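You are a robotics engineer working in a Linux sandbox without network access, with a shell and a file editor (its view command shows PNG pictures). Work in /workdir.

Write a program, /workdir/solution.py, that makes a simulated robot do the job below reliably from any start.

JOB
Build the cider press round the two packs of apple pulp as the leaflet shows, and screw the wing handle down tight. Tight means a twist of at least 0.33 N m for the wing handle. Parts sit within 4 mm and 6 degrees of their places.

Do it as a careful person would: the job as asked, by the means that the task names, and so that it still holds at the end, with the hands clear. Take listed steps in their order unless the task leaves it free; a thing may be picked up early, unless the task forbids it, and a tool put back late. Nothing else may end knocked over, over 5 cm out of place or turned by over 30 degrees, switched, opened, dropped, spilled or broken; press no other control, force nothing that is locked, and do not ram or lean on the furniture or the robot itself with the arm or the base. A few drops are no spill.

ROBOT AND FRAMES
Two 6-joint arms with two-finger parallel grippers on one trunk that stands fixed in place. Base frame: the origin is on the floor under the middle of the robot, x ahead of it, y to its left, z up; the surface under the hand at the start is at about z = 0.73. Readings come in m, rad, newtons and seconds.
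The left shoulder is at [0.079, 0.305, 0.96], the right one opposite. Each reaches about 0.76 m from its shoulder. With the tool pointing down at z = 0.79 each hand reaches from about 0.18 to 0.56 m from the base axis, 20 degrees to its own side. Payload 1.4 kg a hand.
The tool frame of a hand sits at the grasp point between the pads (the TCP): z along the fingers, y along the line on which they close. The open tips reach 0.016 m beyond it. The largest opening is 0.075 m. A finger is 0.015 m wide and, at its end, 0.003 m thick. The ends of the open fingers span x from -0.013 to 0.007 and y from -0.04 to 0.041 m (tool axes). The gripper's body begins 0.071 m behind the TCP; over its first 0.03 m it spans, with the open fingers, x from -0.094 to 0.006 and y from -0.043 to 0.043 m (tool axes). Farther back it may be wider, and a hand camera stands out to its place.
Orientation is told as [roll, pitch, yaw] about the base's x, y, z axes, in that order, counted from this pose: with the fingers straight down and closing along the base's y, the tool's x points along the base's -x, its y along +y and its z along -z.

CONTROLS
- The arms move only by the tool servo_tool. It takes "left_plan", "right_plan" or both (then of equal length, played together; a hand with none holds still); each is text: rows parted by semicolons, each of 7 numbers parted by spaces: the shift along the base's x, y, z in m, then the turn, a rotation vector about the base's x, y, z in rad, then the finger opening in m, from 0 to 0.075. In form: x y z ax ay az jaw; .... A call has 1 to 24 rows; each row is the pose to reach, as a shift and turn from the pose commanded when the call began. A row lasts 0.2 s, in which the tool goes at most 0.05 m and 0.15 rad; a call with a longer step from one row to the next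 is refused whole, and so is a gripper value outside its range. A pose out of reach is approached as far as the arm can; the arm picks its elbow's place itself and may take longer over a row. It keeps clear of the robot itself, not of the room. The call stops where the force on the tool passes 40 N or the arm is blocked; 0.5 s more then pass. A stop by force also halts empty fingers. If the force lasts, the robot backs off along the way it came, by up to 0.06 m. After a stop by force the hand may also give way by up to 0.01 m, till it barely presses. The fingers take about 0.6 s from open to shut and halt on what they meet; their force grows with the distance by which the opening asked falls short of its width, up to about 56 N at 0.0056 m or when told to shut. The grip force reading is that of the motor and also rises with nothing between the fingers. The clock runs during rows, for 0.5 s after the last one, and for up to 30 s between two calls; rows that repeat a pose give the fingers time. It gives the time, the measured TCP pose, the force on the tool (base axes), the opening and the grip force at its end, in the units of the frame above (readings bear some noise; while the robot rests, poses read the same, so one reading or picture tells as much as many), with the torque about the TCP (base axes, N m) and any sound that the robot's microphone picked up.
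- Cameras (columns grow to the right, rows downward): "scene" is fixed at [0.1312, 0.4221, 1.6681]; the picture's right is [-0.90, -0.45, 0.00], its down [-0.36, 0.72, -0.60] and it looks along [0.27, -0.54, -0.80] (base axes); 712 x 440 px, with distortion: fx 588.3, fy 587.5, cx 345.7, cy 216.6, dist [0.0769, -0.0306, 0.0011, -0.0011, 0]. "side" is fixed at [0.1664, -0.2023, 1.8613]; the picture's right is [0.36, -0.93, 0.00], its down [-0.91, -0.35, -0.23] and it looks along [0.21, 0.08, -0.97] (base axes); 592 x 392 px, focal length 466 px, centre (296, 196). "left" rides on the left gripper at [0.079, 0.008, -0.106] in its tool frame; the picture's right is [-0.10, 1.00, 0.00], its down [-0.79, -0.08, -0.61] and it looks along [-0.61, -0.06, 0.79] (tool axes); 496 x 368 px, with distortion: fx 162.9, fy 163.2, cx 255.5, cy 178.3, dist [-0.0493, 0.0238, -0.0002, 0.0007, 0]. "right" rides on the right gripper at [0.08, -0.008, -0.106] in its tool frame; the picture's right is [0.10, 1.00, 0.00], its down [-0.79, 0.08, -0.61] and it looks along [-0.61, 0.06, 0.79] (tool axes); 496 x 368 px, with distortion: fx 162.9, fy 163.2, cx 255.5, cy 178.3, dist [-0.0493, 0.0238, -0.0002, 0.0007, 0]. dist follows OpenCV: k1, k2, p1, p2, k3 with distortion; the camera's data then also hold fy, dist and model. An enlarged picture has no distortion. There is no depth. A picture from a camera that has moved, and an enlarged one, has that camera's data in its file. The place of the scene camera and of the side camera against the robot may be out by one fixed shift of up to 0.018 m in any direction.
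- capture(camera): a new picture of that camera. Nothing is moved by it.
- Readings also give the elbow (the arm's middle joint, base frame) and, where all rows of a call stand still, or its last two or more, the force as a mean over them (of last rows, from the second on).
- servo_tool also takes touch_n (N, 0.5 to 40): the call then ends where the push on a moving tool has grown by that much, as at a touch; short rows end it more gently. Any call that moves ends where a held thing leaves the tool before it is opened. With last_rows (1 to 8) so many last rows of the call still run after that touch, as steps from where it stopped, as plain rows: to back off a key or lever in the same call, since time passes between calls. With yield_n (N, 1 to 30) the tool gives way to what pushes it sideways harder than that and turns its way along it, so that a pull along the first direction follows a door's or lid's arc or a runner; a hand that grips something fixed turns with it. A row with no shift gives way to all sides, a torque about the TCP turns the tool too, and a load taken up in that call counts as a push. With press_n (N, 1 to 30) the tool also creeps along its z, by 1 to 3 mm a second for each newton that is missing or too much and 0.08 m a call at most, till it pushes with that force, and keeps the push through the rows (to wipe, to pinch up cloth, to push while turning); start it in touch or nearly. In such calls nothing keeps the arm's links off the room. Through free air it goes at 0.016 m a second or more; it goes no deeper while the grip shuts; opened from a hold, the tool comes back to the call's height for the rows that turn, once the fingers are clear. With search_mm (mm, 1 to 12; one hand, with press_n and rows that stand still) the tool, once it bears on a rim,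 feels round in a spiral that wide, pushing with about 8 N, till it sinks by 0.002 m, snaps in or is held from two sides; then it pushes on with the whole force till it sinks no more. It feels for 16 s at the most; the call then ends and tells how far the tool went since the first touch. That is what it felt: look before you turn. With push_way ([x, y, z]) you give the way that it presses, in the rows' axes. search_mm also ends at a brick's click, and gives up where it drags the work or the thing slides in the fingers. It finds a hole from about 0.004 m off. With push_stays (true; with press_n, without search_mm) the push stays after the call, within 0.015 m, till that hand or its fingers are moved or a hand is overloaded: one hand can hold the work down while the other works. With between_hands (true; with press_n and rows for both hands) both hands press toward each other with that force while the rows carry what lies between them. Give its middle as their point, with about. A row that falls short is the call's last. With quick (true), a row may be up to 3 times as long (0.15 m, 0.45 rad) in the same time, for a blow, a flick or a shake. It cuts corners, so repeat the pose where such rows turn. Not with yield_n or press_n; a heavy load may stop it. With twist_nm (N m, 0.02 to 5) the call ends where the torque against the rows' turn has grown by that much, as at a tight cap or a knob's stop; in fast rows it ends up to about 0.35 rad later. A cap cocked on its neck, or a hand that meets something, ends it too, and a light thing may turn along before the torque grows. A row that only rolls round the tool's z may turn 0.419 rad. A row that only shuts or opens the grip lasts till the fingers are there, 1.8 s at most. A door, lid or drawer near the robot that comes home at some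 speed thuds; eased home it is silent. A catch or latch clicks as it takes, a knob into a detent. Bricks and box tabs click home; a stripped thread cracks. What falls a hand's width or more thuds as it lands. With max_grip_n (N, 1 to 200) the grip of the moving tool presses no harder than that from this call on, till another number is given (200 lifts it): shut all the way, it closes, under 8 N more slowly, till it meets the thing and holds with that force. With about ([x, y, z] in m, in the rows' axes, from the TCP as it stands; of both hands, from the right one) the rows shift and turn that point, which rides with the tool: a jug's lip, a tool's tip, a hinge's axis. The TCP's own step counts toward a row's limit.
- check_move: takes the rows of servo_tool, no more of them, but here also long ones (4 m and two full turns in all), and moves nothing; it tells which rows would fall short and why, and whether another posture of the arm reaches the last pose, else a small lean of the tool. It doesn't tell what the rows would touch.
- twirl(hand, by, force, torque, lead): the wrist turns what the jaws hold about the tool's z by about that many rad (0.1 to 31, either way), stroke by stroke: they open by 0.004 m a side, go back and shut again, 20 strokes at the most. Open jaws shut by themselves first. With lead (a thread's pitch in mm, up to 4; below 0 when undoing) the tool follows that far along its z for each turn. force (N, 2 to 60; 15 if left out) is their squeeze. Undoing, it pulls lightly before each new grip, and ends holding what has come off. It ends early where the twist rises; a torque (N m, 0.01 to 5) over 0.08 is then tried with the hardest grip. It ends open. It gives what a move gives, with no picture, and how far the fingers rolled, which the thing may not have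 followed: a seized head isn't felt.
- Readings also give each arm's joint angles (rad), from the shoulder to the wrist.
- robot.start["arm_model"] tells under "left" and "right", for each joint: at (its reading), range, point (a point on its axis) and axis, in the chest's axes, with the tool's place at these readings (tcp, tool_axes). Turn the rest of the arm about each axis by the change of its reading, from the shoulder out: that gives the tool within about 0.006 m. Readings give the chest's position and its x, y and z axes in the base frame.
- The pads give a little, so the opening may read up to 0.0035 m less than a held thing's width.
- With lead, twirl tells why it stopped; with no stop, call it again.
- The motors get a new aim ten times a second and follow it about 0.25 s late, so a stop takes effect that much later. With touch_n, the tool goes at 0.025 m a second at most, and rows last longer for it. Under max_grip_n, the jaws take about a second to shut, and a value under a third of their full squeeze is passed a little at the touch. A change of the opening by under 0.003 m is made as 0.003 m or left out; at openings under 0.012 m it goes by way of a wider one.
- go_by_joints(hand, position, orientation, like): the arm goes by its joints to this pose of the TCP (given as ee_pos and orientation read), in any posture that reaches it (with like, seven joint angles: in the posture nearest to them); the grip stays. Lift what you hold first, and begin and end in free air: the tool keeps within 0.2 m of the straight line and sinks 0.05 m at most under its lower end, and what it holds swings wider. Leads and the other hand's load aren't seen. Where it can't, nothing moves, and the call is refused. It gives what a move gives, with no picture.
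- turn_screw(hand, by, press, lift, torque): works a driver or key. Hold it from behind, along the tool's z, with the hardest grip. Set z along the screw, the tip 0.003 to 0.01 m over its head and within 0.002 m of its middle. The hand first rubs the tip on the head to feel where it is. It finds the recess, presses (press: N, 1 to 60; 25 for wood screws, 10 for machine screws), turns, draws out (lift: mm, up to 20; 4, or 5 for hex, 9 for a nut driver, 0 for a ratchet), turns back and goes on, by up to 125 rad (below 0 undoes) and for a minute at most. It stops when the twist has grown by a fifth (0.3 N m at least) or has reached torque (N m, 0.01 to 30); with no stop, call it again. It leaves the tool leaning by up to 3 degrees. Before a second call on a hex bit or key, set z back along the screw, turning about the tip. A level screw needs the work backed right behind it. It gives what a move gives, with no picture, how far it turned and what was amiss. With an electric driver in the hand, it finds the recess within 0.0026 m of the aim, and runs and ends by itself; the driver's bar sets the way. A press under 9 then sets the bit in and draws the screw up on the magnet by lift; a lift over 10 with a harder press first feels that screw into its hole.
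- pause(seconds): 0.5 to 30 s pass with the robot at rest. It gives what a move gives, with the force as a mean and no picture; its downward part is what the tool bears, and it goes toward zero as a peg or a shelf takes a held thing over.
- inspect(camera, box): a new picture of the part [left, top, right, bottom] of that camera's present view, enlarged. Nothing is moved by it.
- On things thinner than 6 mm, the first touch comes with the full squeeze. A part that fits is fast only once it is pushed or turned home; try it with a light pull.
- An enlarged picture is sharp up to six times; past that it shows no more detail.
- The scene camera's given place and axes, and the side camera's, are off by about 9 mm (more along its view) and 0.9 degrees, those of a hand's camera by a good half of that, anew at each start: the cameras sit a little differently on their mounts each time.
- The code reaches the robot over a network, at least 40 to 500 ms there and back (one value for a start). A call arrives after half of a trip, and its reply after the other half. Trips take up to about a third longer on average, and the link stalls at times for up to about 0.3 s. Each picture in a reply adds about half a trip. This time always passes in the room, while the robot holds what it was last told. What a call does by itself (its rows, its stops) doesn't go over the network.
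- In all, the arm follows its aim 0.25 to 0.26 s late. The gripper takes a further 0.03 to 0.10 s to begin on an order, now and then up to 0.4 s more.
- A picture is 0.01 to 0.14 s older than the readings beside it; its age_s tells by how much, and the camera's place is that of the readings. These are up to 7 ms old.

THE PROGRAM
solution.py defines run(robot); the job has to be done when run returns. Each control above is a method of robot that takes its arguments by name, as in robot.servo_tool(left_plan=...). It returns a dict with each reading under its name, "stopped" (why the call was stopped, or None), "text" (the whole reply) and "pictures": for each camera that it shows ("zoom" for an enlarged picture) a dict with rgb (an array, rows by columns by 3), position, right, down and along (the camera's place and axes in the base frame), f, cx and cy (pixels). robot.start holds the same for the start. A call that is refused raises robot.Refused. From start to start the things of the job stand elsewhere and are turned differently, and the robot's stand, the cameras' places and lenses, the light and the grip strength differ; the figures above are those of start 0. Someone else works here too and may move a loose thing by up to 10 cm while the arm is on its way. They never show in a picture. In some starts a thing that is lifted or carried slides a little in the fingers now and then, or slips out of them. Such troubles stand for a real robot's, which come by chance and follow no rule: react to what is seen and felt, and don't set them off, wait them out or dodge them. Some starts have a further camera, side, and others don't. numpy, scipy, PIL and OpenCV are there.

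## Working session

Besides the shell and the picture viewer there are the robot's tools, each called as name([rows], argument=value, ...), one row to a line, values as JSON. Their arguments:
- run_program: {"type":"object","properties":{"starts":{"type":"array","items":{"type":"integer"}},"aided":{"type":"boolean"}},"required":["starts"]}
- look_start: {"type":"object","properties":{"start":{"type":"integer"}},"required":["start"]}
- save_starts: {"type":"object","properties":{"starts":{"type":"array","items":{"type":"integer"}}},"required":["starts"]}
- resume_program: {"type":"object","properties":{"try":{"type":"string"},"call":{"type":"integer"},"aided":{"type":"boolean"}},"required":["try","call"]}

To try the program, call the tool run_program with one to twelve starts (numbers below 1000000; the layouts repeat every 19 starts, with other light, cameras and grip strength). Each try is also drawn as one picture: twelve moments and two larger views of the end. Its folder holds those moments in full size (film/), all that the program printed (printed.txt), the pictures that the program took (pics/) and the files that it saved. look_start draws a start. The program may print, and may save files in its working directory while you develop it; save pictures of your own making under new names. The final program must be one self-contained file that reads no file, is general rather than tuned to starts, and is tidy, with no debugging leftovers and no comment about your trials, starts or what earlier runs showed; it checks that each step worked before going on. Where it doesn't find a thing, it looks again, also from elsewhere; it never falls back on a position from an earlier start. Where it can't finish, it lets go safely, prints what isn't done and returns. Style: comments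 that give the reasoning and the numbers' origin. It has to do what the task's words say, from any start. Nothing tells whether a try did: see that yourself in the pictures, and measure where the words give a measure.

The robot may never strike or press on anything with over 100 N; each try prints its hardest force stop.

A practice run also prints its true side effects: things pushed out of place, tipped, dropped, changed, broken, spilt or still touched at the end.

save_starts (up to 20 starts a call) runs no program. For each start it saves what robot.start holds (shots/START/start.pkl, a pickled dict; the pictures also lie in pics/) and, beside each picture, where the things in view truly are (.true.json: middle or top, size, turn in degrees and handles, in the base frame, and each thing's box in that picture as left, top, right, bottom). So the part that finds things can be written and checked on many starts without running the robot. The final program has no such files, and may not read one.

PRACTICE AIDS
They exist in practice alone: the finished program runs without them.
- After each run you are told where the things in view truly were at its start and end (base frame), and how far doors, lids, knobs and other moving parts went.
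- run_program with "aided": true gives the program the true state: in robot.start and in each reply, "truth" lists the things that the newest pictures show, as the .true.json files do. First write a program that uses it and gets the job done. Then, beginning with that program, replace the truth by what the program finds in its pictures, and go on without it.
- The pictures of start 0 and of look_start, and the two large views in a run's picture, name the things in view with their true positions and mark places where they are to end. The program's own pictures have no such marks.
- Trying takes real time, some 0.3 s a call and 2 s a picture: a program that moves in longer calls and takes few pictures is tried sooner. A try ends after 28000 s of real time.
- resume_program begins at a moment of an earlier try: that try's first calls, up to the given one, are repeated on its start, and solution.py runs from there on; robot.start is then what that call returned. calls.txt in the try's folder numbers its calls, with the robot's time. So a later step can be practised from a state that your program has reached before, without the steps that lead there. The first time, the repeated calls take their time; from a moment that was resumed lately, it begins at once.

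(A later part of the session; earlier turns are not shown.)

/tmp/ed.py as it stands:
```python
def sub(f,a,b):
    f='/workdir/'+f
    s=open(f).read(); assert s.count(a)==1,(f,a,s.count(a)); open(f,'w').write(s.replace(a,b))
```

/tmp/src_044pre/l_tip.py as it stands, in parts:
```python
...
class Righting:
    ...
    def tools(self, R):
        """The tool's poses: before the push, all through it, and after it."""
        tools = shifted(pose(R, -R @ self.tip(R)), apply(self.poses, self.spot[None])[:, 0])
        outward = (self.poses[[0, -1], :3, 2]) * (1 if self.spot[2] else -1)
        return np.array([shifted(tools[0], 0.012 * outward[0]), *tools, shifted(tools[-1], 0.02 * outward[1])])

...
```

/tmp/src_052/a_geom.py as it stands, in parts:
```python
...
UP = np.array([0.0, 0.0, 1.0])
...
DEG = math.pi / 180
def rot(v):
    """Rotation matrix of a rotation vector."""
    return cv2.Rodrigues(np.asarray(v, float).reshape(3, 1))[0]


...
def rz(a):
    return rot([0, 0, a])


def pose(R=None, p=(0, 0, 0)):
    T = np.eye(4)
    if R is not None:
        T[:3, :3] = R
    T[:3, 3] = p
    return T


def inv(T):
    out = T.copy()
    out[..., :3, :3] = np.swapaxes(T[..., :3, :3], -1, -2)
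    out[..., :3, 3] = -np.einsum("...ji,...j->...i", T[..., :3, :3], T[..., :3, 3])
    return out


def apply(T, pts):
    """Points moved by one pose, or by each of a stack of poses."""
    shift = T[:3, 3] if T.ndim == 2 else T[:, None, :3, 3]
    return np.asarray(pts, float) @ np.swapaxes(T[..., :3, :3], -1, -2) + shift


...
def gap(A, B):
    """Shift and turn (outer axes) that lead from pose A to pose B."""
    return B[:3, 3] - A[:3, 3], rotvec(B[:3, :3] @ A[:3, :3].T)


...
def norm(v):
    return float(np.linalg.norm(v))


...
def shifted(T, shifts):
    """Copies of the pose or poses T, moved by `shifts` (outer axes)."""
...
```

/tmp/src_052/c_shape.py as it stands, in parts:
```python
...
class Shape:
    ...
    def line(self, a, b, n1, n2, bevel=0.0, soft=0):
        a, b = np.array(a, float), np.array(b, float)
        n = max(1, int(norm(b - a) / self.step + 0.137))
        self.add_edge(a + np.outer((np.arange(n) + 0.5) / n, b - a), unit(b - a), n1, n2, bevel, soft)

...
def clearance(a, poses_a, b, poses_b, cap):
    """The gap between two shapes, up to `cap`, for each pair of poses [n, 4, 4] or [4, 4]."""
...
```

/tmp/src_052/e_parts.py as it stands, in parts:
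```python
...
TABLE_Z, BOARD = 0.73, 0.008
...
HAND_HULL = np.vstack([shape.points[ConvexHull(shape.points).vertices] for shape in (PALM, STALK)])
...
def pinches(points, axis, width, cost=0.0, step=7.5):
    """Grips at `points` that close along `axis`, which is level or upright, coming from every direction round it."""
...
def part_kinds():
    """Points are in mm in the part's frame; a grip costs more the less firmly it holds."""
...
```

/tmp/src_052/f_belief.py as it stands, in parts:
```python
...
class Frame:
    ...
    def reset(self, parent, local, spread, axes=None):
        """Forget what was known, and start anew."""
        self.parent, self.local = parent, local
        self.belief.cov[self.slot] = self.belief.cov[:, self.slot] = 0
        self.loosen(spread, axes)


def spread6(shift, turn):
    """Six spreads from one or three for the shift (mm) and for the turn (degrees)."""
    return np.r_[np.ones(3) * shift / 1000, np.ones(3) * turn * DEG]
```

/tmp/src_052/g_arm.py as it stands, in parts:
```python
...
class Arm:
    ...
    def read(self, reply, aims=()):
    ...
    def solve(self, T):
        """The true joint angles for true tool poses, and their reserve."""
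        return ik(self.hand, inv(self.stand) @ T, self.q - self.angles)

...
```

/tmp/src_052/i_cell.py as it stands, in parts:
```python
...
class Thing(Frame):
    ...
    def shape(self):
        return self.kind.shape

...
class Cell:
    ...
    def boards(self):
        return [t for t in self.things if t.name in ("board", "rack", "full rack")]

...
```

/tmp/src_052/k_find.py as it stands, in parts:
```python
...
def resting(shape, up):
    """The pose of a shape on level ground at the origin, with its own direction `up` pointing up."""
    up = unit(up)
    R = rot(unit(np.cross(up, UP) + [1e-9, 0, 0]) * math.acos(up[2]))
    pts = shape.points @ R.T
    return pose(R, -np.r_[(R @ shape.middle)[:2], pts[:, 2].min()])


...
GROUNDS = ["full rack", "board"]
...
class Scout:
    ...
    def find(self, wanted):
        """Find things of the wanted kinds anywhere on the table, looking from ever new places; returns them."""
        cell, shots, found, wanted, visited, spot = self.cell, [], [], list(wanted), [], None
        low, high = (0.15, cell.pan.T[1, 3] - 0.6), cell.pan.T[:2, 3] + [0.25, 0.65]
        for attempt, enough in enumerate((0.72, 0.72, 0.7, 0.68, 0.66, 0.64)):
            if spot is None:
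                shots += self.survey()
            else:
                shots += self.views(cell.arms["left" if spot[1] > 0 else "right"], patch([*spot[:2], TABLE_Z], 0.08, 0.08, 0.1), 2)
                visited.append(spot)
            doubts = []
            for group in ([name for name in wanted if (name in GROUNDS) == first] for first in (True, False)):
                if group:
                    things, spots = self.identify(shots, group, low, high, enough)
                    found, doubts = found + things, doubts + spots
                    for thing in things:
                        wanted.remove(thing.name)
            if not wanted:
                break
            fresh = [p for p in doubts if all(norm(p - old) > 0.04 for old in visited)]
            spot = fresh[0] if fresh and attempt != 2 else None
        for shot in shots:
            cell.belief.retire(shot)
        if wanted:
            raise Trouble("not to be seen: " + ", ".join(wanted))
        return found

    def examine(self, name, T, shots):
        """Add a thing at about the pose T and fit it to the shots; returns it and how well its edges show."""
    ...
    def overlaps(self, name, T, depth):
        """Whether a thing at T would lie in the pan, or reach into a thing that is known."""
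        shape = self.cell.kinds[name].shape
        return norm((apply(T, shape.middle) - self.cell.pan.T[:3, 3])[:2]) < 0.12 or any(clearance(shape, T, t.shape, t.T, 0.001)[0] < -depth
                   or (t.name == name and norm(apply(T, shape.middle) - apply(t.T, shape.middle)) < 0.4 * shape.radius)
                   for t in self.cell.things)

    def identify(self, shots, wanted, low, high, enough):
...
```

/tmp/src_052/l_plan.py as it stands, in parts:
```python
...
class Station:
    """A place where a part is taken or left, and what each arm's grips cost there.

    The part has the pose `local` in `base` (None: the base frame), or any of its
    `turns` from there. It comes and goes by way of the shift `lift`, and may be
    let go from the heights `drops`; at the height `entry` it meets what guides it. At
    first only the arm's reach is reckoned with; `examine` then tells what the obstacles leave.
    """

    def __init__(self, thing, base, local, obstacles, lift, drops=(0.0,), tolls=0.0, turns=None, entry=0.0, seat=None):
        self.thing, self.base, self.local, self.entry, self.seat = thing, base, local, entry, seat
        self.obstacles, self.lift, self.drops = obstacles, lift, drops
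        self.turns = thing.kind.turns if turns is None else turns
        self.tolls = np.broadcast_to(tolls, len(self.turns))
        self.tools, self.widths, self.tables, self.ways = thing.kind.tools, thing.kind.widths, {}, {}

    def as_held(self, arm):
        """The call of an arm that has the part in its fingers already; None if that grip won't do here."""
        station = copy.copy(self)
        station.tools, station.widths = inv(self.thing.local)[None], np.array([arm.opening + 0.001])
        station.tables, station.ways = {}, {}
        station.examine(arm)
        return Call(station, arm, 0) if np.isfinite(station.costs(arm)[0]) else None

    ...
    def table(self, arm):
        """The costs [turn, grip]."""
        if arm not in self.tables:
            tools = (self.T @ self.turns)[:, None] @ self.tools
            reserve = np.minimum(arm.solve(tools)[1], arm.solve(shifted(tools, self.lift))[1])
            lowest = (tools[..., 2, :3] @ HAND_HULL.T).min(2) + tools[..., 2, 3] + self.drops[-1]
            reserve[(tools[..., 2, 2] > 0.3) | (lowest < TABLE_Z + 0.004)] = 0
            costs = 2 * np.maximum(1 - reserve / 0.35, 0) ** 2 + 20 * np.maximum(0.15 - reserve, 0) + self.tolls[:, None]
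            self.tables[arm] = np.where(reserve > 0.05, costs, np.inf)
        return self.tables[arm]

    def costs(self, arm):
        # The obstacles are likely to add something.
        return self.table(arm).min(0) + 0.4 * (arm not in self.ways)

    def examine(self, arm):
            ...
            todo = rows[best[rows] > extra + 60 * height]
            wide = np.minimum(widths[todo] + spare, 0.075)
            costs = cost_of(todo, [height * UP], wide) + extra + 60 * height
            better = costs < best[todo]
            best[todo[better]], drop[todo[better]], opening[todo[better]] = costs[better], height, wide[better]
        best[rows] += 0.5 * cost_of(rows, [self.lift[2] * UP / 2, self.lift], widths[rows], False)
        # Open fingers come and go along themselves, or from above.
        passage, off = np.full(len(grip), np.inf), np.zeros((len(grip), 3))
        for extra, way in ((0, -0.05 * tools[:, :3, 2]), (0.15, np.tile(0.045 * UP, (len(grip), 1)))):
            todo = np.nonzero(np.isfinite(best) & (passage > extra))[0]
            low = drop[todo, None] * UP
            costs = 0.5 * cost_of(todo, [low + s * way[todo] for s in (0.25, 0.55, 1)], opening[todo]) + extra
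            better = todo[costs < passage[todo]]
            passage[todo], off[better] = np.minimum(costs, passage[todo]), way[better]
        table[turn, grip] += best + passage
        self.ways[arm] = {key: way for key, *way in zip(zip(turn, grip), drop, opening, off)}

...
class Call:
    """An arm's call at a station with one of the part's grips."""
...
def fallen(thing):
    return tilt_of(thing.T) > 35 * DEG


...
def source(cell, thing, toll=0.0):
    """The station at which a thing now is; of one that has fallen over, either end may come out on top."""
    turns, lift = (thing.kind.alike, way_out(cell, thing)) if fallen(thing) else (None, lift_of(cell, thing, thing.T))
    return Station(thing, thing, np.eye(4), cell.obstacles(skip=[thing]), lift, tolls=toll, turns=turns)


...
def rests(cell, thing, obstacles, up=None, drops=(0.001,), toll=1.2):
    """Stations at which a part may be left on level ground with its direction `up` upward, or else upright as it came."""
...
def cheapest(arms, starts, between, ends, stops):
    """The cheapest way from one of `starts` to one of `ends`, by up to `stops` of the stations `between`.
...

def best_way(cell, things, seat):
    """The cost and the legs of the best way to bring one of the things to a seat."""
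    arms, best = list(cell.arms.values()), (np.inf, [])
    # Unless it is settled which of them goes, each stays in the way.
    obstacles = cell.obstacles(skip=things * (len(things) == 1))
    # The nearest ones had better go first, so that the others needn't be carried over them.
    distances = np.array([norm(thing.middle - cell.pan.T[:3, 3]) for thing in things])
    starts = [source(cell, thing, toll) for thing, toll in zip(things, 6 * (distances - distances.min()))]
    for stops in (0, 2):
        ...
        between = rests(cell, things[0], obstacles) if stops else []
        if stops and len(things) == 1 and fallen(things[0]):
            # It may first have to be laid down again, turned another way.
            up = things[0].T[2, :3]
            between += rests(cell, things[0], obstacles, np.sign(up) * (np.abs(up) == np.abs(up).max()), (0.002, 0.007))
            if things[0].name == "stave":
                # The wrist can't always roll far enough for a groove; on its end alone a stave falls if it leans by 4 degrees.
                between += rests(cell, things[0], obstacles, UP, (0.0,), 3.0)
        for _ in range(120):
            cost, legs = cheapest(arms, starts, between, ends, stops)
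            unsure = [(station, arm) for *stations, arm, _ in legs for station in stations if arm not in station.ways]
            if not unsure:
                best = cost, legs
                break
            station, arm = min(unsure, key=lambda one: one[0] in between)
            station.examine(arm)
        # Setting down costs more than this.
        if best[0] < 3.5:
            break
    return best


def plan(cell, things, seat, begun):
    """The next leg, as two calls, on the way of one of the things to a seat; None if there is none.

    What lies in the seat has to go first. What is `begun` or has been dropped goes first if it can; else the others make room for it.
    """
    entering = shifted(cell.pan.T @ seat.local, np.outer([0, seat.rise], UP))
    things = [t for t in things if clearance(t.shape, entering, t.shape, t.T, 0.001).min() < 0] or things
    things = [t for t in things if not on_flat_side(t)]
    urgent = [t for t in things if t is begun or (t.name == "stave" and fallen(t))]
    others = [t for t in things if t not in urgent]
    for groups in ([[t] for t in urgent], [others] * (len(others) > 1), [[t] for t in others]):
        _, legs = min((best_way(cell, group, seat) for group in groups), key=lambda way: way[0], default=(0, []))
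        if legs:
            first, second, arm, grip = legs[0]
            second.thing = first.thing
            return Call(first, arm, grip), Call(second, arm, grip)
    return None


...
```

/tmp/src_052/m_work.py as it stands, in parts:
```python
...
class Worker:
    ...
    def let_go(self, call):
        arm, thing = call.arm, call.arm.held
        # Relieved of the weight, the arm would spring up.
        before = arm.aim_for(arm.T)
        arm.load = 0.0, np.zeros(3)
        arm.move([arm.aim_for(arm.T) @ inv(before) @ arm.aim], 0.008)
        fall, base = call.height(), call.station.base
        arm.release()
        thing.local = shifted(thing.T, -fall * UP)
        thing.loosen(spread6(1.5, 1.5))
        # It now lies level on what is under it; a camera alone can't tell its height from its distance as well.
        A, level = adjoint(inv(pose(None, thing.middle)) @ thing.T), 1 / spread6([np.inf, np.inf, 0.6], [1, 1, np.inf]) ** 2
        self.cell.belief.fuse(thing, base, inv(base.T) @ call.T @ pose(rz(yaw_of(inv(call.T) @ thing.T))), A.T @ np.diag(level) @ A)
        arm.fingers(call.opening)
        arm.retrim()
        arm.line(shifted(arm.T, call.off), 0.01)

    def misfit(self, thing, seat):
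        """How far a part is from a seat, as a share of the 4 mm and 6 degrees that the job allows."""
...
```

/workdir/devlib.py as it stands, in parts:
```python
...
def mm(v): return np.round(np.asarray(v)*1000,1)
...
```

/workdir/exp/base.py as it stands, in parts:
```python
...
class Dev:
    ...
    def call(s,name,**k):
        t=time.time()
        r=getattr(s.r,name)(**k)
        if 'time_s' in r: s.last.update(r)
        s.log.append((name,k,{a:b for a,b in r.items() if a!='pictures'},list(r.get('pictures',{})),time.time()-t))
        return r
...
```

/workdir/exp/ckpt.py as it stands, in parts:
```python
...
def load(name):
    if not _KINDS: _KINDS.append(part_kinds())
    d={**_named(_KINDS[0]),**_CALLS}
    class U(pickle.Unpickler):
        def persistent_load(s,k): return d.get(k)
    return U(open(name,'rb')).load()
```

```bash
cd /workdir && cat src/e_parts.py; sed -n 1,60p src/i_cell.py; grep -n "def boards" -A22 src/i_cell.py
```

```text
# --------------------------------------------------------------------- parts
# All sizes are in metres and come from fitting these outlines to close pictures
# of the parts. Each part's frame has z up as it is fitted in the press, with its
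# origin in the bottom face; round parts, packs and plates have it on their axis.
TABLE_Z, BOARD = 0.73, 0.008
SLOT_R, SLOT_TOP, PAN_FLOOR, SPINDLE_TOP, RAIL_H = 0.0616, 0.047, 0.030, 0.2155, 0.0223
STAVE = np.array([0.011, 0.042, 0.115])
PACK_R, PACK_FLAT, PACK_H = 0.0482, 0.0082, 0.094
HOOP_LIP, HOOP_H, PLATE_H, BLOCK_H, COLLAR_H, WING_H = 0.015, 0.0173, 0.037, 0.024, 0.014, 0.030
PITCH = 0.003    # of the spindle's thread, which is right-handed
WEIGHTS = {"pack": 2.7, "stave": 0.4, "hoop": 1.8, "plate": 0.5, "block": 0.6, "collar": 1.1, "wing": 2.4}    # N
GROOVES = (np.arange(4) - 1.5) * 0.055 + 0.0325
RACK_PLACES = [(x, y, BOARD) for x in GROOVES for y in (-0.045, 0.045)]


def pan_shape():
    """The spindle is the z axis, the spout points along -x and the rib runs along y."""
    s = Shape(0.003)
    s.arc(0.1006, 0.0447, 1, -1, 0.001)
    s.cylinder(0.107, 0.0275, 0.0447, 0.001, hollow=slab(PAN_FLOOR, 1, 0.1006))
    s.cylinder(0.0059, PAN_FLOOR, SPINDLE_TOP - 0.004, edges="v")
    s.cylinder(0.0042, SPINDLE_TOP - 0.004, SPINDLE_TOP, edges="t")
    for k in range(8):
        a = (k + 0.5) * math.pi / 4
        slot = s.walls(oblong(0.0563, 0.067, -0.0211, 0.0211, a), PAN_FLOOR, SLOT_TOP + 1e-5, 0.0006, -1, "t")
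        s.prism(oblong(0.0526, 0.072, -0.0246, 0.0246, a), PAN_FLOOR, SLOT_TOP, 0.0006, "t", slot)
    for a in (0, math.pi):
        s.prism(oblong(-0.0044, 0.0044, 0.007, 0.052, a), PAN_FLOOR, 0.0405, 0.0008, "t")
    gutter = s.walls(oblong(-0.14, -0.1, -0.012, 0.012), 0.026, 0.04, 0.0008, -1, "")
    s.prism(oblong(-0.1317, -0.1, -0.0157, 0.0157), 0.022, 0.038, 0.0008, "tbv", gutter)
    for k in range(4):
        a = (k + 0.5) * math.pi / 2
        s.cylinder(0.0135, 0, 0.029, 0, "b", centre=(0.0993 * math.cos(a), 0.0993 * math.sin(a)))
    return s.done()


def box_shape(x0, x1, y0, y1, z0, z1, bevel=0.0, step=0.002):
    s = Shape(step)
    s.prism(oblong(x0, x1, y0, y1), z0, z1, bevel)
    return s.done()


def stave_shape():
    """Both ends are chamfered all round."""
    s, (thick, wide, tall) = Shape(), STAVE * [0.5, 0.5, 1]
    rings = ((0.0016, 0), (0, 0.0032), (0, tall - 0.0032), (0.0016, tall))
    s.loft([np.c_[oblong(cut - thick, thick - cut, cut - wide, wide - cut), [z] * 4] for cut, z in rings], crease=0.3)
    return s.done()


def pack_shape():
    s = Shape(0.003)
    rings = ((0.0025, 0), (0, 0.008), (0, PACK_H - 0.008), (0.0025, PACK_H))
    s.loft([bow(PACK_R - inset, PACK_FLAT + inset, z, 10) for inset, z in rings])
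    return s.done()


def hoop_shape():
    """A skirt that goes round the staves, a lip that rests on them, and two tabs."""
    s = Shape(0.003)
    s.arc(0.0762, 0, -1)
    s.arc(0.0736, HOOP_H, 1)
    s.cylinder(0.0759, 0, HOOP_H, 0.002, "v", slab(-1, 1, 0.0715))
    s.cylinder(0.0736, HOOP_LIP, HOOP_H, 0, "", s.bore(0.0548, HOOP_LIP, HOOP_H, 0.0003))
    for a in (0, math.pi):
        s.prism(oblong(-0.0157, 0.0157, 0.0632, 0.0675, a), HOOP_H, 0.0412, 0.0012)
    return s.done()


def plate_shape():
    s = Shape()
    s.loft([bow(0.0514, 0.0077, z, 12) for z in (0, 0.013)], 0.0003)
    s.prism(oblong(0.0203, 0.036, -0.0299, 0.0299), 0.013, PLATE_H, 0.001)
    return s.done()


def block_shape():
    s = Shape()
    s.prism(oblong(-0.046, 0.046, -0.018, 0.018), 0, BLOCK_H, 0.0003, hollow=s.bore(0.0069, 0, BLOCK_H))
    return s.done()


def collar_shape():
    s = Shape()
    s.cylinder(0.019, 0, COLLAR_H, 0.0007, hollow=s.bore(0.0066, 0, COLLAR_H, 0.0007))
    return s.done()


def wing_shape():
    s = Shape()
    s.cylinder(0.015, 0, WING_H, 0.0007, hollow=s.bore(0.0061, 0, WING_H, 0.0005))
    for a in (0, math.pi):
        s.prism(oblong(-0.0055, 0.0055, 0.012, 0.0485, a), 0.013, WING_H, 0.0025)
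    return s.done()


def board_shape(grooves=(), staves=()):
    """A board, with grooves across x, and with staves that stand in them."""
    s = Shape(0.004)
    s.prism(oblong(-0.15, 0.15, -0.115, 0.115), 0, BOARD, 0.0005)
    for x, side in itertools.product(grooves, (-0.0109, 0.0109)):
        s.prism(oblong(x + side - 0.0046, x + side + 0.0046, -0.0795, 0.0795), BOARD, BOARD + RAIL_H, 0.0005, "tv")
    for x, y, z in staves:
        s.prism(oblong(-0.0055, 0.0055, -0.021, 0.021) + [x, y], z, z + STAVE[2], 0.0015, "tv")
    return s.done()


def leaflet_shape():
    """An A3 card that leans back along x by 31 degrees, with its prop behind it."""
    s = Shape(0.012)
    s.loft([[[0.15, y, 0], [0, y, 0], [0.153, y, 0.2546]] for y in (-0.21, 0.21)])
    s.edges[s.edges[:, 0] > 0.601 * s.edges[:, 2] + 0.001, 14] = 2
    return s.done()


def finger_shape(sides, opening=0.0):
    """The fingers on the given sides (+1, -1) of the tool's y axis."""
    s = Shape()
    # In mm: z, then x of the back and of the front, then the thickness.
    layers = [(-57, -90, 10, 22), (-45, -86, 9.4, 17.8), (-35, -60, 8.7, 14.3), (-24, -37.8, 7.9, 10.3),
              (-12, -27.7, 7, 6.7), (9, -12.1, 5.5, 4.2), (16, -6, 5, 3.2)]
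    for side in sides:
        rings = [np.c_[oblong(back, front, *sorted(side * (np.array([0.5, thick]) + 500 * opening))), [z] * 4] / 1000
                 for z, back, front, thick in layers]
        for pair in zip(rings, rings[1:]):
            s.loft(pair)
    # No edge shows where two layers meet, and near its root the finger is only roughly of this shape.
    x, z, level = s.edges[:, 0], s.edges[:, 2], np.abs(s.edges[:, 5]) < 0.01
    s.edges[(level & (z < 0.015)) | (z < -0.045) | ((z < -0.024) & (x < 0)), 14] = 2
    return s.done()


def palm_shape():
    """The gripper's body and motor, in the tool's frame."""
    s = Shape(0.006)
    s.prism(oblong(-0.092, 0.008, -0.044, 0.044), -0.084, -0.057)
    s.cylinder(0.030, -0.2, -0.084, centre=(-TOOL_OFF, 0))
    return s.done()


def stalk_shape():
    """The hand's camera on its stalk, in the tool's frame."""
    s = Shape(0.006)
    s.prism(oblong(-0.02, 0.066, -0.016, 0.016), -0.125, -0.1)
    s.prism(oblong(0.064, 0.101, -0.024, 0.024), -0.131, -0.092)
    return s.done()


FINGERS, PALM, STALK = {side: finger_shape([side]) for side in (1, -1)}, palm_shape(), stalk_shape()
# Boxes round the upper arm, the forearm and the wrist, each with the joint whose frame it rides in.
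LIMBS = [(1, box_shape(-0.035, 0.035, -0.045, 0.045, 0.04, UPPER + 0.04, step=0.015)),
         (2, box_shape(-0.04, FORE + 0.035, -0.04, 0.04, 0.015, FORE_UP + 0.035, step=0.015)),
         (3, box_shape(-0.04, 0.08, -0.036, 0.036, -WRIST - 0.035, 0.035, step=0.012))]

HAND_HULL = np.vstack([shape.points[ConvexHull(shape.points).vertices] for shape in (PALM, STALK)])
SHOULDER = Shape(0.01)
SHOULDER.cylinder(0.058, -0.085, 0.04, centre=(0.01, 0))
SHOULDER.done()
# The palm, the camera and the limbs are known less well than the fingers, and count as that much larger.
MARGINS = {FINGERS[1]: 0.0, FINGERS[-1]: 0.0, PALM: 0.002, STALK: 0.003, **{shape: 0.006 for _, shape in LIMBS}}


def hand_bodies(tool, opening):
    """Shapes and poses of the two fingers, the palm and the camera."""
    across = tool[..., :3, 1] * np.asarray(opening)[..., None] / 2
    return [(FINGERS[side], shifted(tool, side * across)) for side in FINGERS] + [(PALM, tool), (STALK, tool)]


def pinches(points, axis, width, cost=0.0, step=7.5):
    """Grips at `points` that close along `axis`, which is level or upright, coming from every direction round it."""
    grips = []
    for point in np.array(points, float).reshape(-1, 3) / 1000:
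        for angle in np.arange(-180, 180, step) * DEG:
            along = rot(np.multiply(axis, angle)) @ ([1, 0, 0] if axis[2] else -UP)
            # The middle of a pad's flat end lies 6 mm beyond the TCP.
            grips.append((pose(np.c_[np.cross(axis, along), axis, along], point - 0.006 * along), width / 1000, cost))
    return grips


class Kind:
    """A sort of part: its shape, the turns that leave it looking the same, and the ways to hold it.

    `rough` is how closely its outline follows the model, and `flips` tells if it is the same upside down.
    """

    def __init__(self, name, shape, symmetry=1, grips=(), rough=0.0003, flips=False):
        self.name, self.shape, self.rough = name, shape, rough
        self.turns = self.alike = np.array([pose(rz(2 * math.pi * k / symmetry)) for k in range(symmetry)])
        if flips:
            self.alike = np.vstack([self.turns, self.turns @ turned(np.eye(4), [math.pi, 0, 0], shape.middle * UP)])
        if grips:
            tools, widths, costs = map(np.array, zip(*grips))
            gaps = [clearance(body, poses, shape, np.eye(4), 0.003) for body, poses in hand_bodies(tools, widths + 0.006)]
            free = np.min(gaps, 0) > 0.0015
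            self.tools, self.widths, self.costs = tools[free], widths[free], costs[free]

    def mistrust(self, tool):
        """Make a grip that has failed, and those within 20 degrees of it, dearer."""
        self.costs[(self.tools[:, :3, :3] * tool[:3, :3]).sum((1, 2)) > 1 + 2 * math.cos(20 * DEG)] += 0.3


def part_kinds():
    """Points are in mm in the part's frame; a grip costs more the less firmly it holds."""
    x, y = np.eye(3)[:2]
    stave, pack, hoop, plate, block, collar, wing = ([] for _ in range(7))
    for z, cost in ((111, 1.0), (106, 0.4), (98, 0.1), (85, 0.1), (65, 0.2), (48, 0.3)):
        stave += pinches([0, 0, z], y, 42, cost + 0.3) + pinches([0, 0, z], x, 11, cost)
        stave += pinches([[0, -12, z], [0, 12, z]], x, 11, cost + 0.3, 15)
    hoop += pinches([0, 65.4, 32], y, 5.3) + pinches([0, 65.4, 32], -y, 5.3)
    for sign in (1, -1):
        for off, width, cost in ((0, 40, 0), (10, 39.7, 0.1), (17, 38.5, 0.4), (23, 37, 1.0)):
            for side in {off, -off}:
                pack += pinches([[8.2 + width / 2, side, z] for z in (84, 74, 55)], sign * x, width, cost)
        # The higher a plate is held, the less it has to drop inside the hoop.
        for (off, cost), (z, extra) in itertools.product(((0, 0), (11, 0.2), (21, 0.5)), ((28, 0), (33, 0.1), (39, 0.8))):
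            plate += pinches([[28.15, side, z] for side in {off, -off}], sign * x, 15.7, cost + extra)
            plate += pinches([28.15, 0, z], sign * y, 59.8, 0.2 + extra) * (off == 0)
    for off, cost in ((0, 0), (14, 0.2), (28, 0.6)):
        block += pinches([[side, 0, 15] for side in {off, -off}], y, 36, cost)
    for z, cost in ((10, 0), (12, 0.2), (14, 0.6)):
        collar += pinches([0, 0, z], y, 38, cost)
    for a in range(-40, 41, 10):
        wing += pinches([0, 0, 16], rz(a * DEG) @ x, 30, abs(a) / 50) + pinches([0, 0, 22], rz(a * DEG) @ x, 30, 0.2 + abs(a) / 50)
    wing += pinches([[0, 30, 22], [0, -30, 22]], x, 11, 0.5)
    # The rest are for parts that have fallen over. What lies flat leaves room only for the very fingertips.
    stave += pinches([[side, 0, z] for side in (-9, -6, 6, 9) for z in (105, 88, 65)], y, 42, 1.2, 10)
    stave += pinches([[0, side, z] for side in (-17, 17) for z in (105, 88, 65)], x, 11, 1.2, 10)
    for sign in (1, -1):
        block += pinches([[side, up, 12] for side in (-24, 24) for up in (-8, 8)], sign * UP, 24, 1.2, 15)
        collar += pinches([[0, 17, 7], [0, -17, 7]], sign * UP, 14, 1.2, 15)
        for out in (rz(a * DEG) @ x for a in range(-60, 61, 20)):
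            hoop += pinches(64.2 * out + 15 * UP, sign * out, 23.5, 2.5, 10)
        wing += pinches([[up, side, 21.5] for side in (-32, 32) for up in (-3, 3)], sign * UP, 17, 1.2)
        # On its round side a pack leaves room under its edge only, so the tips take it aslant to the flat side.
        for slant, side in itertools.product((22, 30), (1, -1)):
            across = rz(side * slant * DEG) @ x
            middle = [39.5, side * 27.6, 0] - 15.65 / across[0] * across + 10 * side * np.cross(UP, across)
            pack += pinches([middle + z * UP for z in (60, 74)], sign * across, 31.3 / across[0] + 1, slant / 15)
    return {kind.name: kind for kind in (
        Kind("pan", pan_shape()), Kind("leaflet", leaflet_shape(), rough=0.002),
        Kind("board", board_shape(), rough=0.0006), Kind("rack", board_shape(GROOVES), rough=0.0006),
        Kind("full rack", board_shape(GROOVES, RACK_PLACES), rough=0.0008),
        Kind("stave", stave_shape(), 2, stave, flips=True), Kind("pack", pack_shape(), 1, pack, 0.0015, flips=True),
        Kind("hoop", hoop_shape(), 2, hoop), Kind("plate", plate_shape(), 1, plate),
        Kind("block", block_shape(), 2, block, flips=True), Kind("collar", collar_shape(), 24, collar, flips=True),
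        Kind("wing", wing_shape(), 2, wing))}


# ------------------------------------------------------------- the workplace
class Thing(Frame):
    def __init__(self, belief, kind, parent, local, spread):
        super().__init__(belief, parent, local, spread)
        self.kind, self.fitted = kind, False

    @property
    def shape(self):
        return self.kind.shape

    @property
    def name(self):
        return self.kind.name

    @property
    def middle(self):
        return apply(self.T, self.shape.middle)


class Cell:
    """The robot, its cameras and the things before it, as far as they are known."""

    def __init__(self, robot):
        self.robot, self.belief, self.kinds = robot, Belief(), part_kinds()
        self.arms = {hand: Arm(robot, self.belief, hand) for hand in SIDE}
        self.cameras = {name: Camera(self.belief, name, picture, self.arms.get(name))
                        for name, picture in robot.start["pictures"].items()}
        self.things, self.pan = [], None
        # The table, and the plate and post of the robot's own stand.
        self.fixtures = [(box_shape(0.17, 1.2, -1.2, 1.2, 0.6, TABLE_Z, step=0.5), np.eye(4)),
                         (box_shape(-0.2, 0.168, -0.428, 0.428, 0.8, 0.883, step=0.02), np.eye(4)),
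                         (box_shape(-0.17, -0.07, -0.05, 0.05, 0.875, 1.7, step=0.03), np.eye(4))]

    def add(self, kind, parent, local, spread):
        self.things.append(Thing(self.belief, self.kinds[kind], parent, local, spread))
        return self.things[-1]

    def forget(self, thing):
        if thing in self.things:
            self.things.remove(thing)
            self.belief.retire(thing)

    @contextlib.contextmanager
    def keeping_over(self, pts):
        """For the while, have the hands keep out of the box round the points; it reaches far down, so that the way out is upward."""
        self.fixtures.append((box_shape(*np.c_[pts.min(0) - 0.5 * UP, pts.max(0)].ravel(), step=0.1), np.eye(4)))
        try:
            yield
        finally:
            del self.fixtures[-1]

    def other(self, arm):
        return next(a for a in self.arms.values() if a is not arm)

    def boards(self):
        return [t for t in self.things if t.name in ("board", "rack", "full rack")]

    def rack(self):
        return next(t for t in self.things if t.name == "rack")

55:    def boards(self):
56-        return [t for t in self.things if t.name in ("board", "rack", "full rack")]
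57-
58-    def rack(self):
59-        return next(t for t in self.things if t.name == "rack")
60-
61-    def front(self):
62-        """The table begins at about this x: 50 to 70 mm before the boards."""
63-        return min((apply(t.T, t.shape.corners)[:, 0].min() for t in self.boards()), default=0.24) - 0.06
64-
65-    def screens(self, camera, but=None):
66-        """All that may hide something from a camera or in a shot, in its frame."""
67-        bodies = [(t.shape, t.T) for t in self.things if t is not but and not isinstance(t.parent, Arm)]
68-        bodies += camera.robot_then if isinstance(camera, Shot) else self.robot_before(camera)
69-        to_camera = inv(camera.T)
70-        return [(shape, to_camera @ T) for shape, T, *owner in bodies + self.fixtures[1:3] if owner != [but]]
71-
72-    def robot_before(self, camera):
73-        """The arms and what they hold, but for the camera's own housing."""
74-        bodies = [(arm.held.shape, arm.held.T, arm.held) for arm in self.arms.values() if arm.held]
75-        for arm in self.arms.values():
76-            bodies += [body for body in arm.bodies() if not (arm is camera.parent and body[0] is STALK)]
77-        return bodies
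```

```bash
cd /workdir && cat dm/model.py | cut -c1-260; cat dm/s4.py | cut -c1-260
```

```text
# my own rough drop model, built from my own shapes
import sys,time; sys.path.insert(0,'/workdir')
from devlib import *
import mujoco
from scipy.spatial import HalfspaceIntersection
from scipy.optimize import linprog
def verts(s):
    A,b=s.normals,s.offsets
    r=linprog([0,0,0,-1],A_ub=np.c_[A,np.linalg.norm(A,axis=1)],b_ub=b,bounds=[(None,None)]*4)
    return HalfspaceIntersection(np.c_[A,-b],r.x[:3]).intersections
def ring(r0,r1,z0,z1,n=20):
    a=np.linspace(0,2*math.pi,n+1)
    return [np.array([[r*math.cos(t),r*math.sin(t),z] for r in (r0,r1) for t in (a[k],a[k+1]) for z in (z0,z1)]) for k in range(n)]
_P={}
def pieces(name,shape):
    key=name if name not in ('board','rack') else id(shape)
    if key in _P: return _P[key]
    out=[]
    for s,h in shape.solids:
        if s.radius:
            z0,z1=-s.offsets[0],s.offsets[1]
            if h is not None and h.radius>0.02:
                out+=ring(h.radius,s.radius,max(z0,-h.offsets[0]),z1)
                if -h.offsets[0]>z0: out.append((s.radius,z0,-h.offsets[0],s.centre))
            else: out.append((s.radius,z0,z1,s.centre))
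        else: out.append(verts(s))
    _P[key]=out; return out
def f(v): return ' '.join('%.6f'%x for x in np.ravel(v))
def quat(T): q=Rotation.from_matrix(T[:3,:3]).as_quat(); return f(np.r_[q[3],q[:3]])
def build(c,moving,mu=0.6,A="",B=""):
    assets=[A];bodies=[]
    for k,t in enumerate(c.things):
        g=''; P=pieces(t.name,t.shape)
        for j,p in enumerate(P):
            if isinstance(p,tuple): g+='<geom type="cylinder" size="%f %f" pos="%s"/>'%(p[0],(p[2]-p[1])/2,f([*p[3],(p[1]+p[2])/2]))
            else: assets.append('<mesh name="m%d_%d" vertex="%s"/>'%(k,j,f(p))); g+='<geom type="mesh" mesh="m%d_%d"/>'%(k,j)
        if t in moving: g=g.replace('<geom','<geom contype="3" conaffinity="3"')
        bodies.append('<body name="b%d" pos="%s" quat="%s">%s%s</body>'%(k,f(t.T[:3,3]),quat(t.T),'<freejoint/>'*(t in moving),g))
    x0=c.front()
    xml='''<mujoco><option timestep="0.002" cone="elliptic" integrator="implicitfast"><flag multiccd="enable"/></option><default><geom friction="%f 0.005 0.0001" solref="0.008 1" density="800"/></default><asset>%s</asset><worldbody>
<geom type="box" size="0.5 1.2 0.02" pos="%f 0 %f"/><geom type="plane" size="3 3 .1"/>%s</worldbody></mujoco>'''%(mu,''.join(assets),x0+0.5,TABLE_Z-0.02,''.join(bodies)+B)
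    return mujoco.MjModel.from_xml_string(xml)
def drop(m,c,th,T,v,w,seconds=2.5):
    d=mujoco.MjData(m); q=Rotation.from_matrix(T[:3,:3]).as_quat()
    d.qpos[:7]=np.r_[T[:3,3],q[3],q[:3]]; wl=w@T[:3,:3]
    d.qvel[:6]=np.r_[v+np.cross(w,T[:3,3]-apply(T,th.shape.middle)),wl]
    for k in range(int(seconds/0.1)):
        mujoco.mj_step(m,d,50)
        if k>3 and np.abs(d.qvel).max()<0.02: break
    q=d.qpos[3:7]; return pose(Rotation.from_quat(np.r_[q[1:],q[0]]).as_matrix(),d.qpos[:3].copy())
def hold(c,a):
    """put arm and part in the state after take()"""
    arm,th=a.arm,a.station.thing
    th.parent,th.local=arm,inv(a.grip); arm.held=th; arm.opening=a.width
    arm.T=shifted(a.T@a.grip,a.station.lift); q=arm.solve(arm.T)[0]; arm.angles=arm.angles+q-arm.q; arm.q=q
def unhold(a,T):
    a.arm.held=None; th=a.station.thing; th.parent,th.local=None,T
# planner on the fallen poses.  s4.py tag part/of [only failures of file]
import sys; sys.path.insert(0,'/workdir/dm')
from model import *
QUOTA={'stave':150,'pack':130,'hoop':36,'plate':50,'block':24,'collar':24,'wing':36}
def sample(tag):
    D=pickle.load(open('dm/drops_%s.pkl'%tag,'rb')); rng=np.random.default_rng(0); ids=[]
    for name,n in QUOTA.items():
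        k=[i for i,d in enumerate(D) if d[1]==name]; ids+=list(rng.choice(k,min(n,len(k)),replace=False))
    return D,sorted(map(int,ids))
def scene(d,late=False):
    p,name,T,F=d; c,seat,(a,b)=load(p); th=a.station.thing; th.parent,th.local=None,F
    if late:
        w,steps=load('runs/043_start%s/ck%s.pkl'%tuple(p.split('_')[1:3])); seats=steps[0]
        others=[t for t in c.things if t.name==name and not t.fitted and t is not th]
        if not others: return None
        for t,s in zip(others,seats): t.parent,t.local,t.fitted=None,c.pan.T@s.local,True
        seat=seats[-1]
    return c,th,seat
def solvable(c,th,seat):
    if on_flat_side(th):
        return 'right' if best_righting(c,th)[0]<np.inf else None
    cost,legs=best_way(c,[th],seat)
    return '%d legs %.1f'%(len(legs),cost) if legs else None
def judge(d):
    c,th,seat=scene(d)
    if th.middle[2]<0.6: return 'FLOOR'
    if r:=solvable(c,th,seat): return r
    if (s:=scene(d,True)) and (r:=solvable(*s)): return 'late '+r
    return 'FAIL'
def where(d):
    c,th,seat=scene(d); r=norm(apply(inv(c.pan.T),th.middle)[:2])
    on=[b.name for b in c.boards() if (np.abs(apply(inv(b.T),th.middle))<b.shape.high)[:2].all()]
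    return '%s %s up %s %s'%(d[0][7:-4],np.round(th.middle,3),np.round(th.T[2,:3],2),'pan r%.0f'%(r*1000) if r<0.115 else ''.join(on) or 'table')
if __name__=='__main__':
    tag=sys.argv[1]; part,of=map(int,sys.argv[2].split('/')); D,ids=sample(tag)
    if len(sys.argv)>3: ids=[int(l.split()[0]) for l in open(sys.argv[3]) if 'FAIL' in l and (len(sys.argv)<5 or sys.argv[4] in l)]
    for i in ids[part::of]:
        t=time.time(); r=judge(D[i]); print(i,where(D[i]),'|',r,'%.0fs'%(time.time()-t),flush=True)
```

```bash
cd /workdir && cat > /tmp/e2.py <<'EOF'
exec(open('/tmp/ed.py').read())
# leaflet
sub('src/k_find.py','''        return norm((apply(T, shape.middle) - self.cell.pan.T[:3, 3])[:2]) < 0.12 or any(clearance(shape, T, t.shape, t.T, 0.001)[0] < -depth
                   or (t.name == name and norm(apply(T, shape.middle) - apply(t.T, shape.middle)) < 0.4 * shape.radius)
                   for t in self.cell.things)
''','''        middle, others = apply(T, shape.middle), [t for t in self.cell.things if not (t.name == "leaflet" and name in GROUNDS)]
        return (norm((middle - self.cell.pan.T[:3, 3])[:2]) < 0.12
                or any(clearance(shape, T, t.shape, t.T, 0.001)[0] < -depth for t in others)
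                or any(t.name == name and norm(middle - t.middle) < 0.4 * shape.radius for t in others))

    def keep_leaflet_back(self):
        """The leaflet stands 2 to 4 cm behind the boards, which tells more of its place than a look at its back does."""
        leaflet = next(t for t in self.cell.things if t.name == "leaflet")
        for board in self.cell.boards():
            leaflet.local[0, 3] = max(leaflet.local[0, 3], apply(board.T, board.shape.corners)[:, 0].max() + 0.02)
''')
sub('src/k_find.py','''                    for thing in things:
                        wanted.remove(thing.name)
''','''                    for thing in things:
                        wanted.remove(thing.name)
                    self.keep_leaflet_back()
''')
# grips
sub('src/e_parts.py','''    for sign in (1, -1):
        block += pinches([[side, up, 12]''','''    wing += pinches([0, 0, 1], y, 30, 1.2)
    for sign in (1, -1):
        plate += pinches([29.5, 0, 4], sign * x, 43.7, 1.5, 15)
        block += pinches([[side, up, 12]''')
# stations
sub('src/l_plan.py','''    first only the arm's reach is reckoned with; `examine` then tells what the obstacles leave.
    """

''','''    first only the arm's reach is reckoned with; `examine` then tells what the obstacles leave.
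    """

    BACK = 0.05    # how far the open fingers draw back

''')
sub('src/l_plan.py','''        self.tools, self.widths, self.tables, self.ways = thing.kind.tools, thing.kind.widths, {}, {}
''','''        self.tools, self.widths, self.usable = thing.kind.tools, thing.kind.widths, True
        self.tables, self.ways = {}, {}
''')
sub('src/l_plan.py','''        station.tools, station.widths = inv(self.thing.local)[None], np.array([arm.opening + 0.001])
''','''        station.tools, station.widths, station.usable = inv(self.thing.local)[None], np.array([arm.opening + 0.001]), True
''')
sub('src/l_plan.py','''            reserve = np.minimum(arm.solve(tools)[1], arm.solve(shifted(tools, self.lift))[1])
            lowest = (tools[..., 2, :3] @ HAND_HULL.T).min(2) + tools[..., 2, 3] + self.drops[-1]
            reserve[(tools[..., 2, 2] > 0.3) | (lowest < TABLE_Z + 0.004)] = 0
''','''            lowest = (tools[..., 2, :3] @ HAND_HULL.T).min(2) + tools[..., 2, 3] + self.drops[-1]
            some, reserve = self.usable & (tools[..., 2, 2] < 0.3) & (lowest > TABLE_Z + 0.004), np.zeros(lowest.shape)
            reserve[some] = np.minimum(arm.solve(tools[some])[1], arm.solve(shifted(tools[some], self.lift))[1])
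''')
sub('src/l_plan.py','((0, -0.05 * tools[:, :3, 2]),','((0, -self.BACK * tools[:, :3, 2]),')
sub('src/l_plan.py','''def best_way(cell, things, seat):''','''def surest(arms, starts, between, ends, stops):
    """The same, once all the stations on that way have been examined."""
    for _ in range(120):
        cost, legs = cheapest(arms, starts, between, ends, stops)
        if not (unsure := [(station, arm) for *stations, arm, _ in legs for station in stations if arm not in station.ways]):
            return cost, legs
        station, arm = min(unsure, key=lambda one: one[0] in between)
        station.examine(arm)
    return np.inf, []


def best_way(cell, things, seat):''')
sub('src/l_plan.py','''        for _ in range(120):
            cost, legs = cheapest(arms, starts, between, ends, stops)
            unsure = [(station, arm) for *stations, arm, _ in legs for station in stations if arm not in station.ways]
            if not unsure:
                best = cost, legs
                break
            station, arm = min(unsure, key=lambda one: one[0] in between)
            station.examine(arm)
''','''        best = min(surest(arms, starts, between, ends, stops), best, key=lambda way: way[0])
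''')
sub('src/l_plan.py','''def plan(cell, things, seat, begun):''','''class Tumble(Station):
    """A place where a part is let go aslant, to fall into the pose of `rest`: no wrist can turn it over all the way."""

    BACK = 0.1    # it may come to lean on a finger
    # For the parts that are of no use upside down, the directions that may point up at rest, the best first.
    LIES = {"hoop": [UP], "plate": [UP, (-0.84, 0, -0.54), (0.88, 0, -0.47)], "wing": [UP, (1, 0, 0)]}

    def __init__(self, rest, tilts, usable):
        turns = (tilts[:, None] @ rest.turns).reshape(-1, 4, 4)
        tolls = np.repeat([norm(gap(np.eye(4), T)[1]) for T in tilts], len(rest.turns))
        super().__init__(rest.thing, rest.base, rest.local, rest.obstacles, rest.lift, (0.002,), tolls, turns)
        self.usable = usable


def tilts(shape, up):
    """The poses, in its own frame, of a part at rest that is tipped about its rim to 12 degrees short of falling over."""
    rest, poses = resting(shape, up), []
    for way, angle in itertools.product(np.arange(0, 360, 30) * DEG, np.arange(16, 70, 8) * DEG):
        T = pose(rot(angle * rz(way)[:, 1])) @ rest
        foot = shape.points[apply(T, shape.points)[:, 2].argmin()]
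        ahead, _, over = (apply(T, shape.points.mean(0)) - apply(T, foot)) @ rz(way)
        if apply(rest, foot)[2] < 0.002 and math.atan2(-ahead, over) > 12 * DEG:
            poses.append(inv(rest) @ shifted(T, apply(rest, foot) * [1, 1, 0] - apply(T, foot)))
    return np.array(poses)


def best_tumble(cell, thing):
    """The cost and the leg of the best way to get a part that has fallen over into a better lie."""
    arms, start = list(cell.arms.values()), source(cell, thing)
    for arm in arms:
        start.examine(arm)
    usable = np.isfinite(np.min([start.costs(arm) for arm in arms], 0))
    for up in Tumble.LIES.get(thing.name, ()):
        if usable.any() and up[2] > thing.T[2, 2] + 0.2:
            tipped = tilts(thing.shape, up)
            ends = [Tumble(rest, tipped, usable) for rest in rests(cell, thing, start.obstacles, np.array(up))]
            if (way := surest(arms, [start], [], ends, 0))[1]:
                return way
    return np.inf, []


def plan(cell, things, seat, begun):''')
sub('src/l_plan.py','''    for groups in ([[t] for t in urgent], [others] * (len(others) > 1), [[t] for t in others]):
        _, legs = min((best_way(cell, group, seat) for group in groups), key=lambda way: way[0], default=(0, []))
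''','''    rounds = ([[t] for t in urgent], [others] * (len(others) > 1), [[t] for t in others])
    rounds = [(best_way(cell, group, seat) for group in groups) for groups in rounds]
    for ways in (*rounds, (best_tumble(cell, t) for t in things if fallen(t))):
        _, legs = min(ways, key=lambda way: way[0], default=(0, []))
''')
sub('src/m_work.py','''        arm.line(shifted(arm.T, call.off), 0.01)

''','''        if isinstance(call.station, Tumble):
            thing.reset(None, call.station.T, spread6(5, 5))
        arm.line(shifted(arm.T, call.off), 0.01)

''')
EOF
python3 /tmp/e2.py && export OMP_NUM_THREADS=1 && cat > /tmp/q.py <<'EOF'
import sys,time; sys.path.insert(0,'/workdir')
from devlib import *
K=part_kinds()
for n,ups in Tumble.LIES.items():
    sh=K[n].shape; print(n,mm(sh.points.mean(0)),len(K[n].tools))
    for up in ups:
        t=tilts(sh,np.array(up,float)); print('  ',up,len(t),sorted({int(norm(gap(np.eye(4),T)[1])/DEG+.5) for T in t}))
for f,name in (('runs/052_start88/ck618.pkl','plate'),('runs/052_start93/ck981.pkl','wing')):
    w,steps=load(f)[:2]; c=w.cell
    for k in c.kinds.values():
        if hasattr(k,'tools'): k.tools,k.widths,k.costs=K[k.name].tools,K[k.name].widths,K[k.name].costs
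    th=[t for t in c.things if t.name==name and not t.fitted][0]; t=time.time()
    cost,legs=best_tumble(c,th); print(name,cost,time.time()-t)
    if legs:
        a,b,arm,g=legs[0]; A,B=Call(a,arm,g),Call(b,arm,g); print(arm.hand,mm(A.width),'tool',np.round((A.T@A.grip)[:3,2],2),np.round((B.T@B.grip)[:3,2],2),'at',np.round(B.T[:3,3],3),'up',np.round(B.T[2,:3],2),mm(B.off))
EOF
python3 /tmp/q.py; cat exp/ckpt.py; grep FAIL dm/r_new0.txt dm/r_new1.txt | grep -E 'plate|hoop|wing|block|collar' | cut -d: -f2
```

```text
hoop [-0.4  0.  14.6] 246
   [0. 0. 1.] 84 [16, 24, 32, 40, 48, 56, 64]
plate [27.1  0.1 12.8] 843
   [0. 0. 1.] 69 [16, 24, 32, 40, 48, 56, 64]
   (-0.84, 0, -0.54) 34 [16, 24, 32, 40]
   (0.88, 0, -0.47) 47 [16, 24, 32, 40, 48, 56]
wing [-0.3  0.  18.1] 699
   [0. 0. 1.] 22 [16, 24]
   (1, 0, 0) 15 [16, 24, 32, 40]
plate inf 0.027889728546142578
wing inf 13.746584415435791
import pickle,copyreg,zlib
def _mine(c): return isinstance(c,type) and globals().get(c.__name__) is c and c.__module__==Arm.__module__
def _blank(c): return c.__new__(c)
def _view(d):
    v=View.__new__(View); v.__dict__.update(d); v.rgb=cv2.imdecode(v.rgb,1); v.colour=colour_of(v.rgb); return v
def _named(kinds):
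    d={'cls:'+k:v for k,v in globals().items() if _mine(v)}
    d.update({'PALM':PALM,'SH':SHOULDER,'STALK':STALK,'F1':FINGERS[1],'F-1':FINGERS[-1],**{'L%d'%j:s for j,s in LIMBS}})
    for k,v in kinds.items(): d['kind:'+k]=v; d['shape:'+k]=v.shape
    d['kinds']=kinds; d['robot']=globals().get('REC'); return d
class _Call:
    def __init__(s,f): s.f=f
    def __call__(s,*a): return s.f(*a)
_CALLS={'blank':_Call(_blank),'view':_Call(_view)}
def save(name,obj,cell):
    ids={id(v):k for k,v in {**_named(cell.kinds),**_CALLS}.items() if v is not None}
    class P(pickle.Pickler):
        def persistent_id(s,o): return ids.get(id(o))
        def reducer_override(s,o):
            if type(o) is View: return _CALLS['view'],({**o.__dict__,'fields':{},'colour':None,'rgb':cv2.imencode('.png',o.rgb)[1]},)
            if _mine(type(o)): return _CALLS['blank'],(type(o),),o.__dict__
            return NotImplemented
    with open(name,'wb') as f: P(f).dump(obj)
_KINDS=[]
def load(name):
    if not _KINDS: _KINDS.append(part_kinds())
    d={**_named(_KINDS[0]),**_CALLS}
    class U(pickle.Unpickler):
        def persistent_load(s,k): return d.get(k)
    return U(open(name,'rb')).load()
197 77_429_hoop [ 0.447 -0.229  0.758] up [ 0.32 -0.06 -0.95] board | FAIL 5s
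228 77_551_block [ 0.582 -0.1    0.742] up [-0.  0.  1.] table | FAIL 1s
366 79_419_hoop [ 0.57  -0.147  0.754] up [ 0.02  0.05 -1.  ] board | FAIL 5s
377 79_450_plate [0.514 0.041 0.884] up [-0.54 -0.53 -0.65] pan r35 | FAIL 13s
427 79_573_wing [ 0.394 -0.139  0.752] up [-0. -0. -1.] board | FAIL 4s
546 83_425_hoop [ 0.512 -0.072  0.754] up [-0.    0.05 -1.  ] board | FAIL 4s
557 83_458_plate [0.612 0.061 0.749] up [ 0. -0.  1.] table | FAIL 5s
706 84_467_hoop [ 0.572 -0.423  0.758] up [ 0.02 -0.   -1.  ] board | FAIL 4s
737 84_589_block [ 0.546 -0.301  0.787] up [-0.  0.  1.] pan r101 | FAIL 1s
759 84_622_collar [ 0.505 -0.165  0.881] up [ 0.06 -0.43 -0.9 ] pan r42 | FAIL 3s
867 85_389_hoop [ 0.597 -0.084  0.754] up [ 0.   -0.05 -1.  ] board | FAIL 3s
875 85_419_plate [ 0.592 -0.035  0.746] up [-0.85 -0.01 -0.53] table | FAIL 9s
925 85_747_wing [ 0.491 -0.011  0.745] up [-0. -0.  1.] table | FAIL 2s
928 85_747_wing [0.508 0.074 0.881] up [-0.    0.04  1.  ] pan r36 | FAIL 2s
1026 86_426_hoop [ 0.528 -0.462  0.758] up [ 0. -0. -1.] board | FAIL 4s
205 77_458_plate [ 0.558 -0.111  0.745] up [-0.84 -0.   -0.54] table | FAIL 14s
216 77_490_plate [ 0.309 -0.098  0.745] up [-0.84  0.   -0.54] table | FAIL 7s
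259 77_614_wing [0.358 0.117 0.745] up [ 0.  0. -1.] table | FAIL 4s
376 79_450_plate [ 0.492 -0.107  0.75 ] up [-0.9  -0.28 -0.34] table | FAIL 14s
399 79_515_block [0.497 0.018 0.902] up [0. 0. 1.] pan r29 | FAIL 2s
556 83_458_plate [0.586 0.017 0.748] up [ 0.84  0.   -0.54] table | FAIL 11s
727 84_556_plate [ 0.429 -0.321  0.751] up [ 0.52  0.   -0.86] table | FAIL 6s
736 84_589_block [ 0.552 -0.352  0.748] up [-0.02  0.33 -0.95] table | FAIL 2s
738 84_589_block [ 0.527 -0.247  0.899] up [-0.    0.84  0.54] pan r44 | FAIL 3s
917 85_713_collar [ 0.449 -0.     0.737] up [ 0. -0.  1.] table | FAIL 1s
1038 86_460_plate [ 0.676 -0.305  0.768] up [ 0.63 -0.55 -0.56] table | FAIL 8s
1069 86_630_block [ 0.549 -0.294  0.901] up [-0.05  0.69 -0.73] pan r45 | FAIL 2s
1086 86_691_wing [ 0.408 -0.356  0.749] up [-0.29 -0.06 -0.96] table | FAIL 3s
1229 87_628_block [ 0.557 -0.072  0.902] up [-0.03  0.64 -0.77] pan r45 | FAIL 3s
1247 87_691_wing [ 0.489 -0.224  0.752] up [ 0. -0. -1.] board | FAIL 3s
1357 80_631_hoop [ 0.62  -0.178  0.754] up [ 0.    0.06 -1.  ] board | FAIL 3s
1384 80_787_block [ 0.599 -0.108  0.742] up [-0. -0.  1.] table | FAIL 1s
1497 81_438_hoop [ 0.554 -0.202  0.754] up [ 0.   -0.06 -1.  ] board | FAIL 4s
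1516 81_502_plate [ 0.457 -0.178  0.752] up [-0.77  0.17 -0.62] board | FAIL 5s
```

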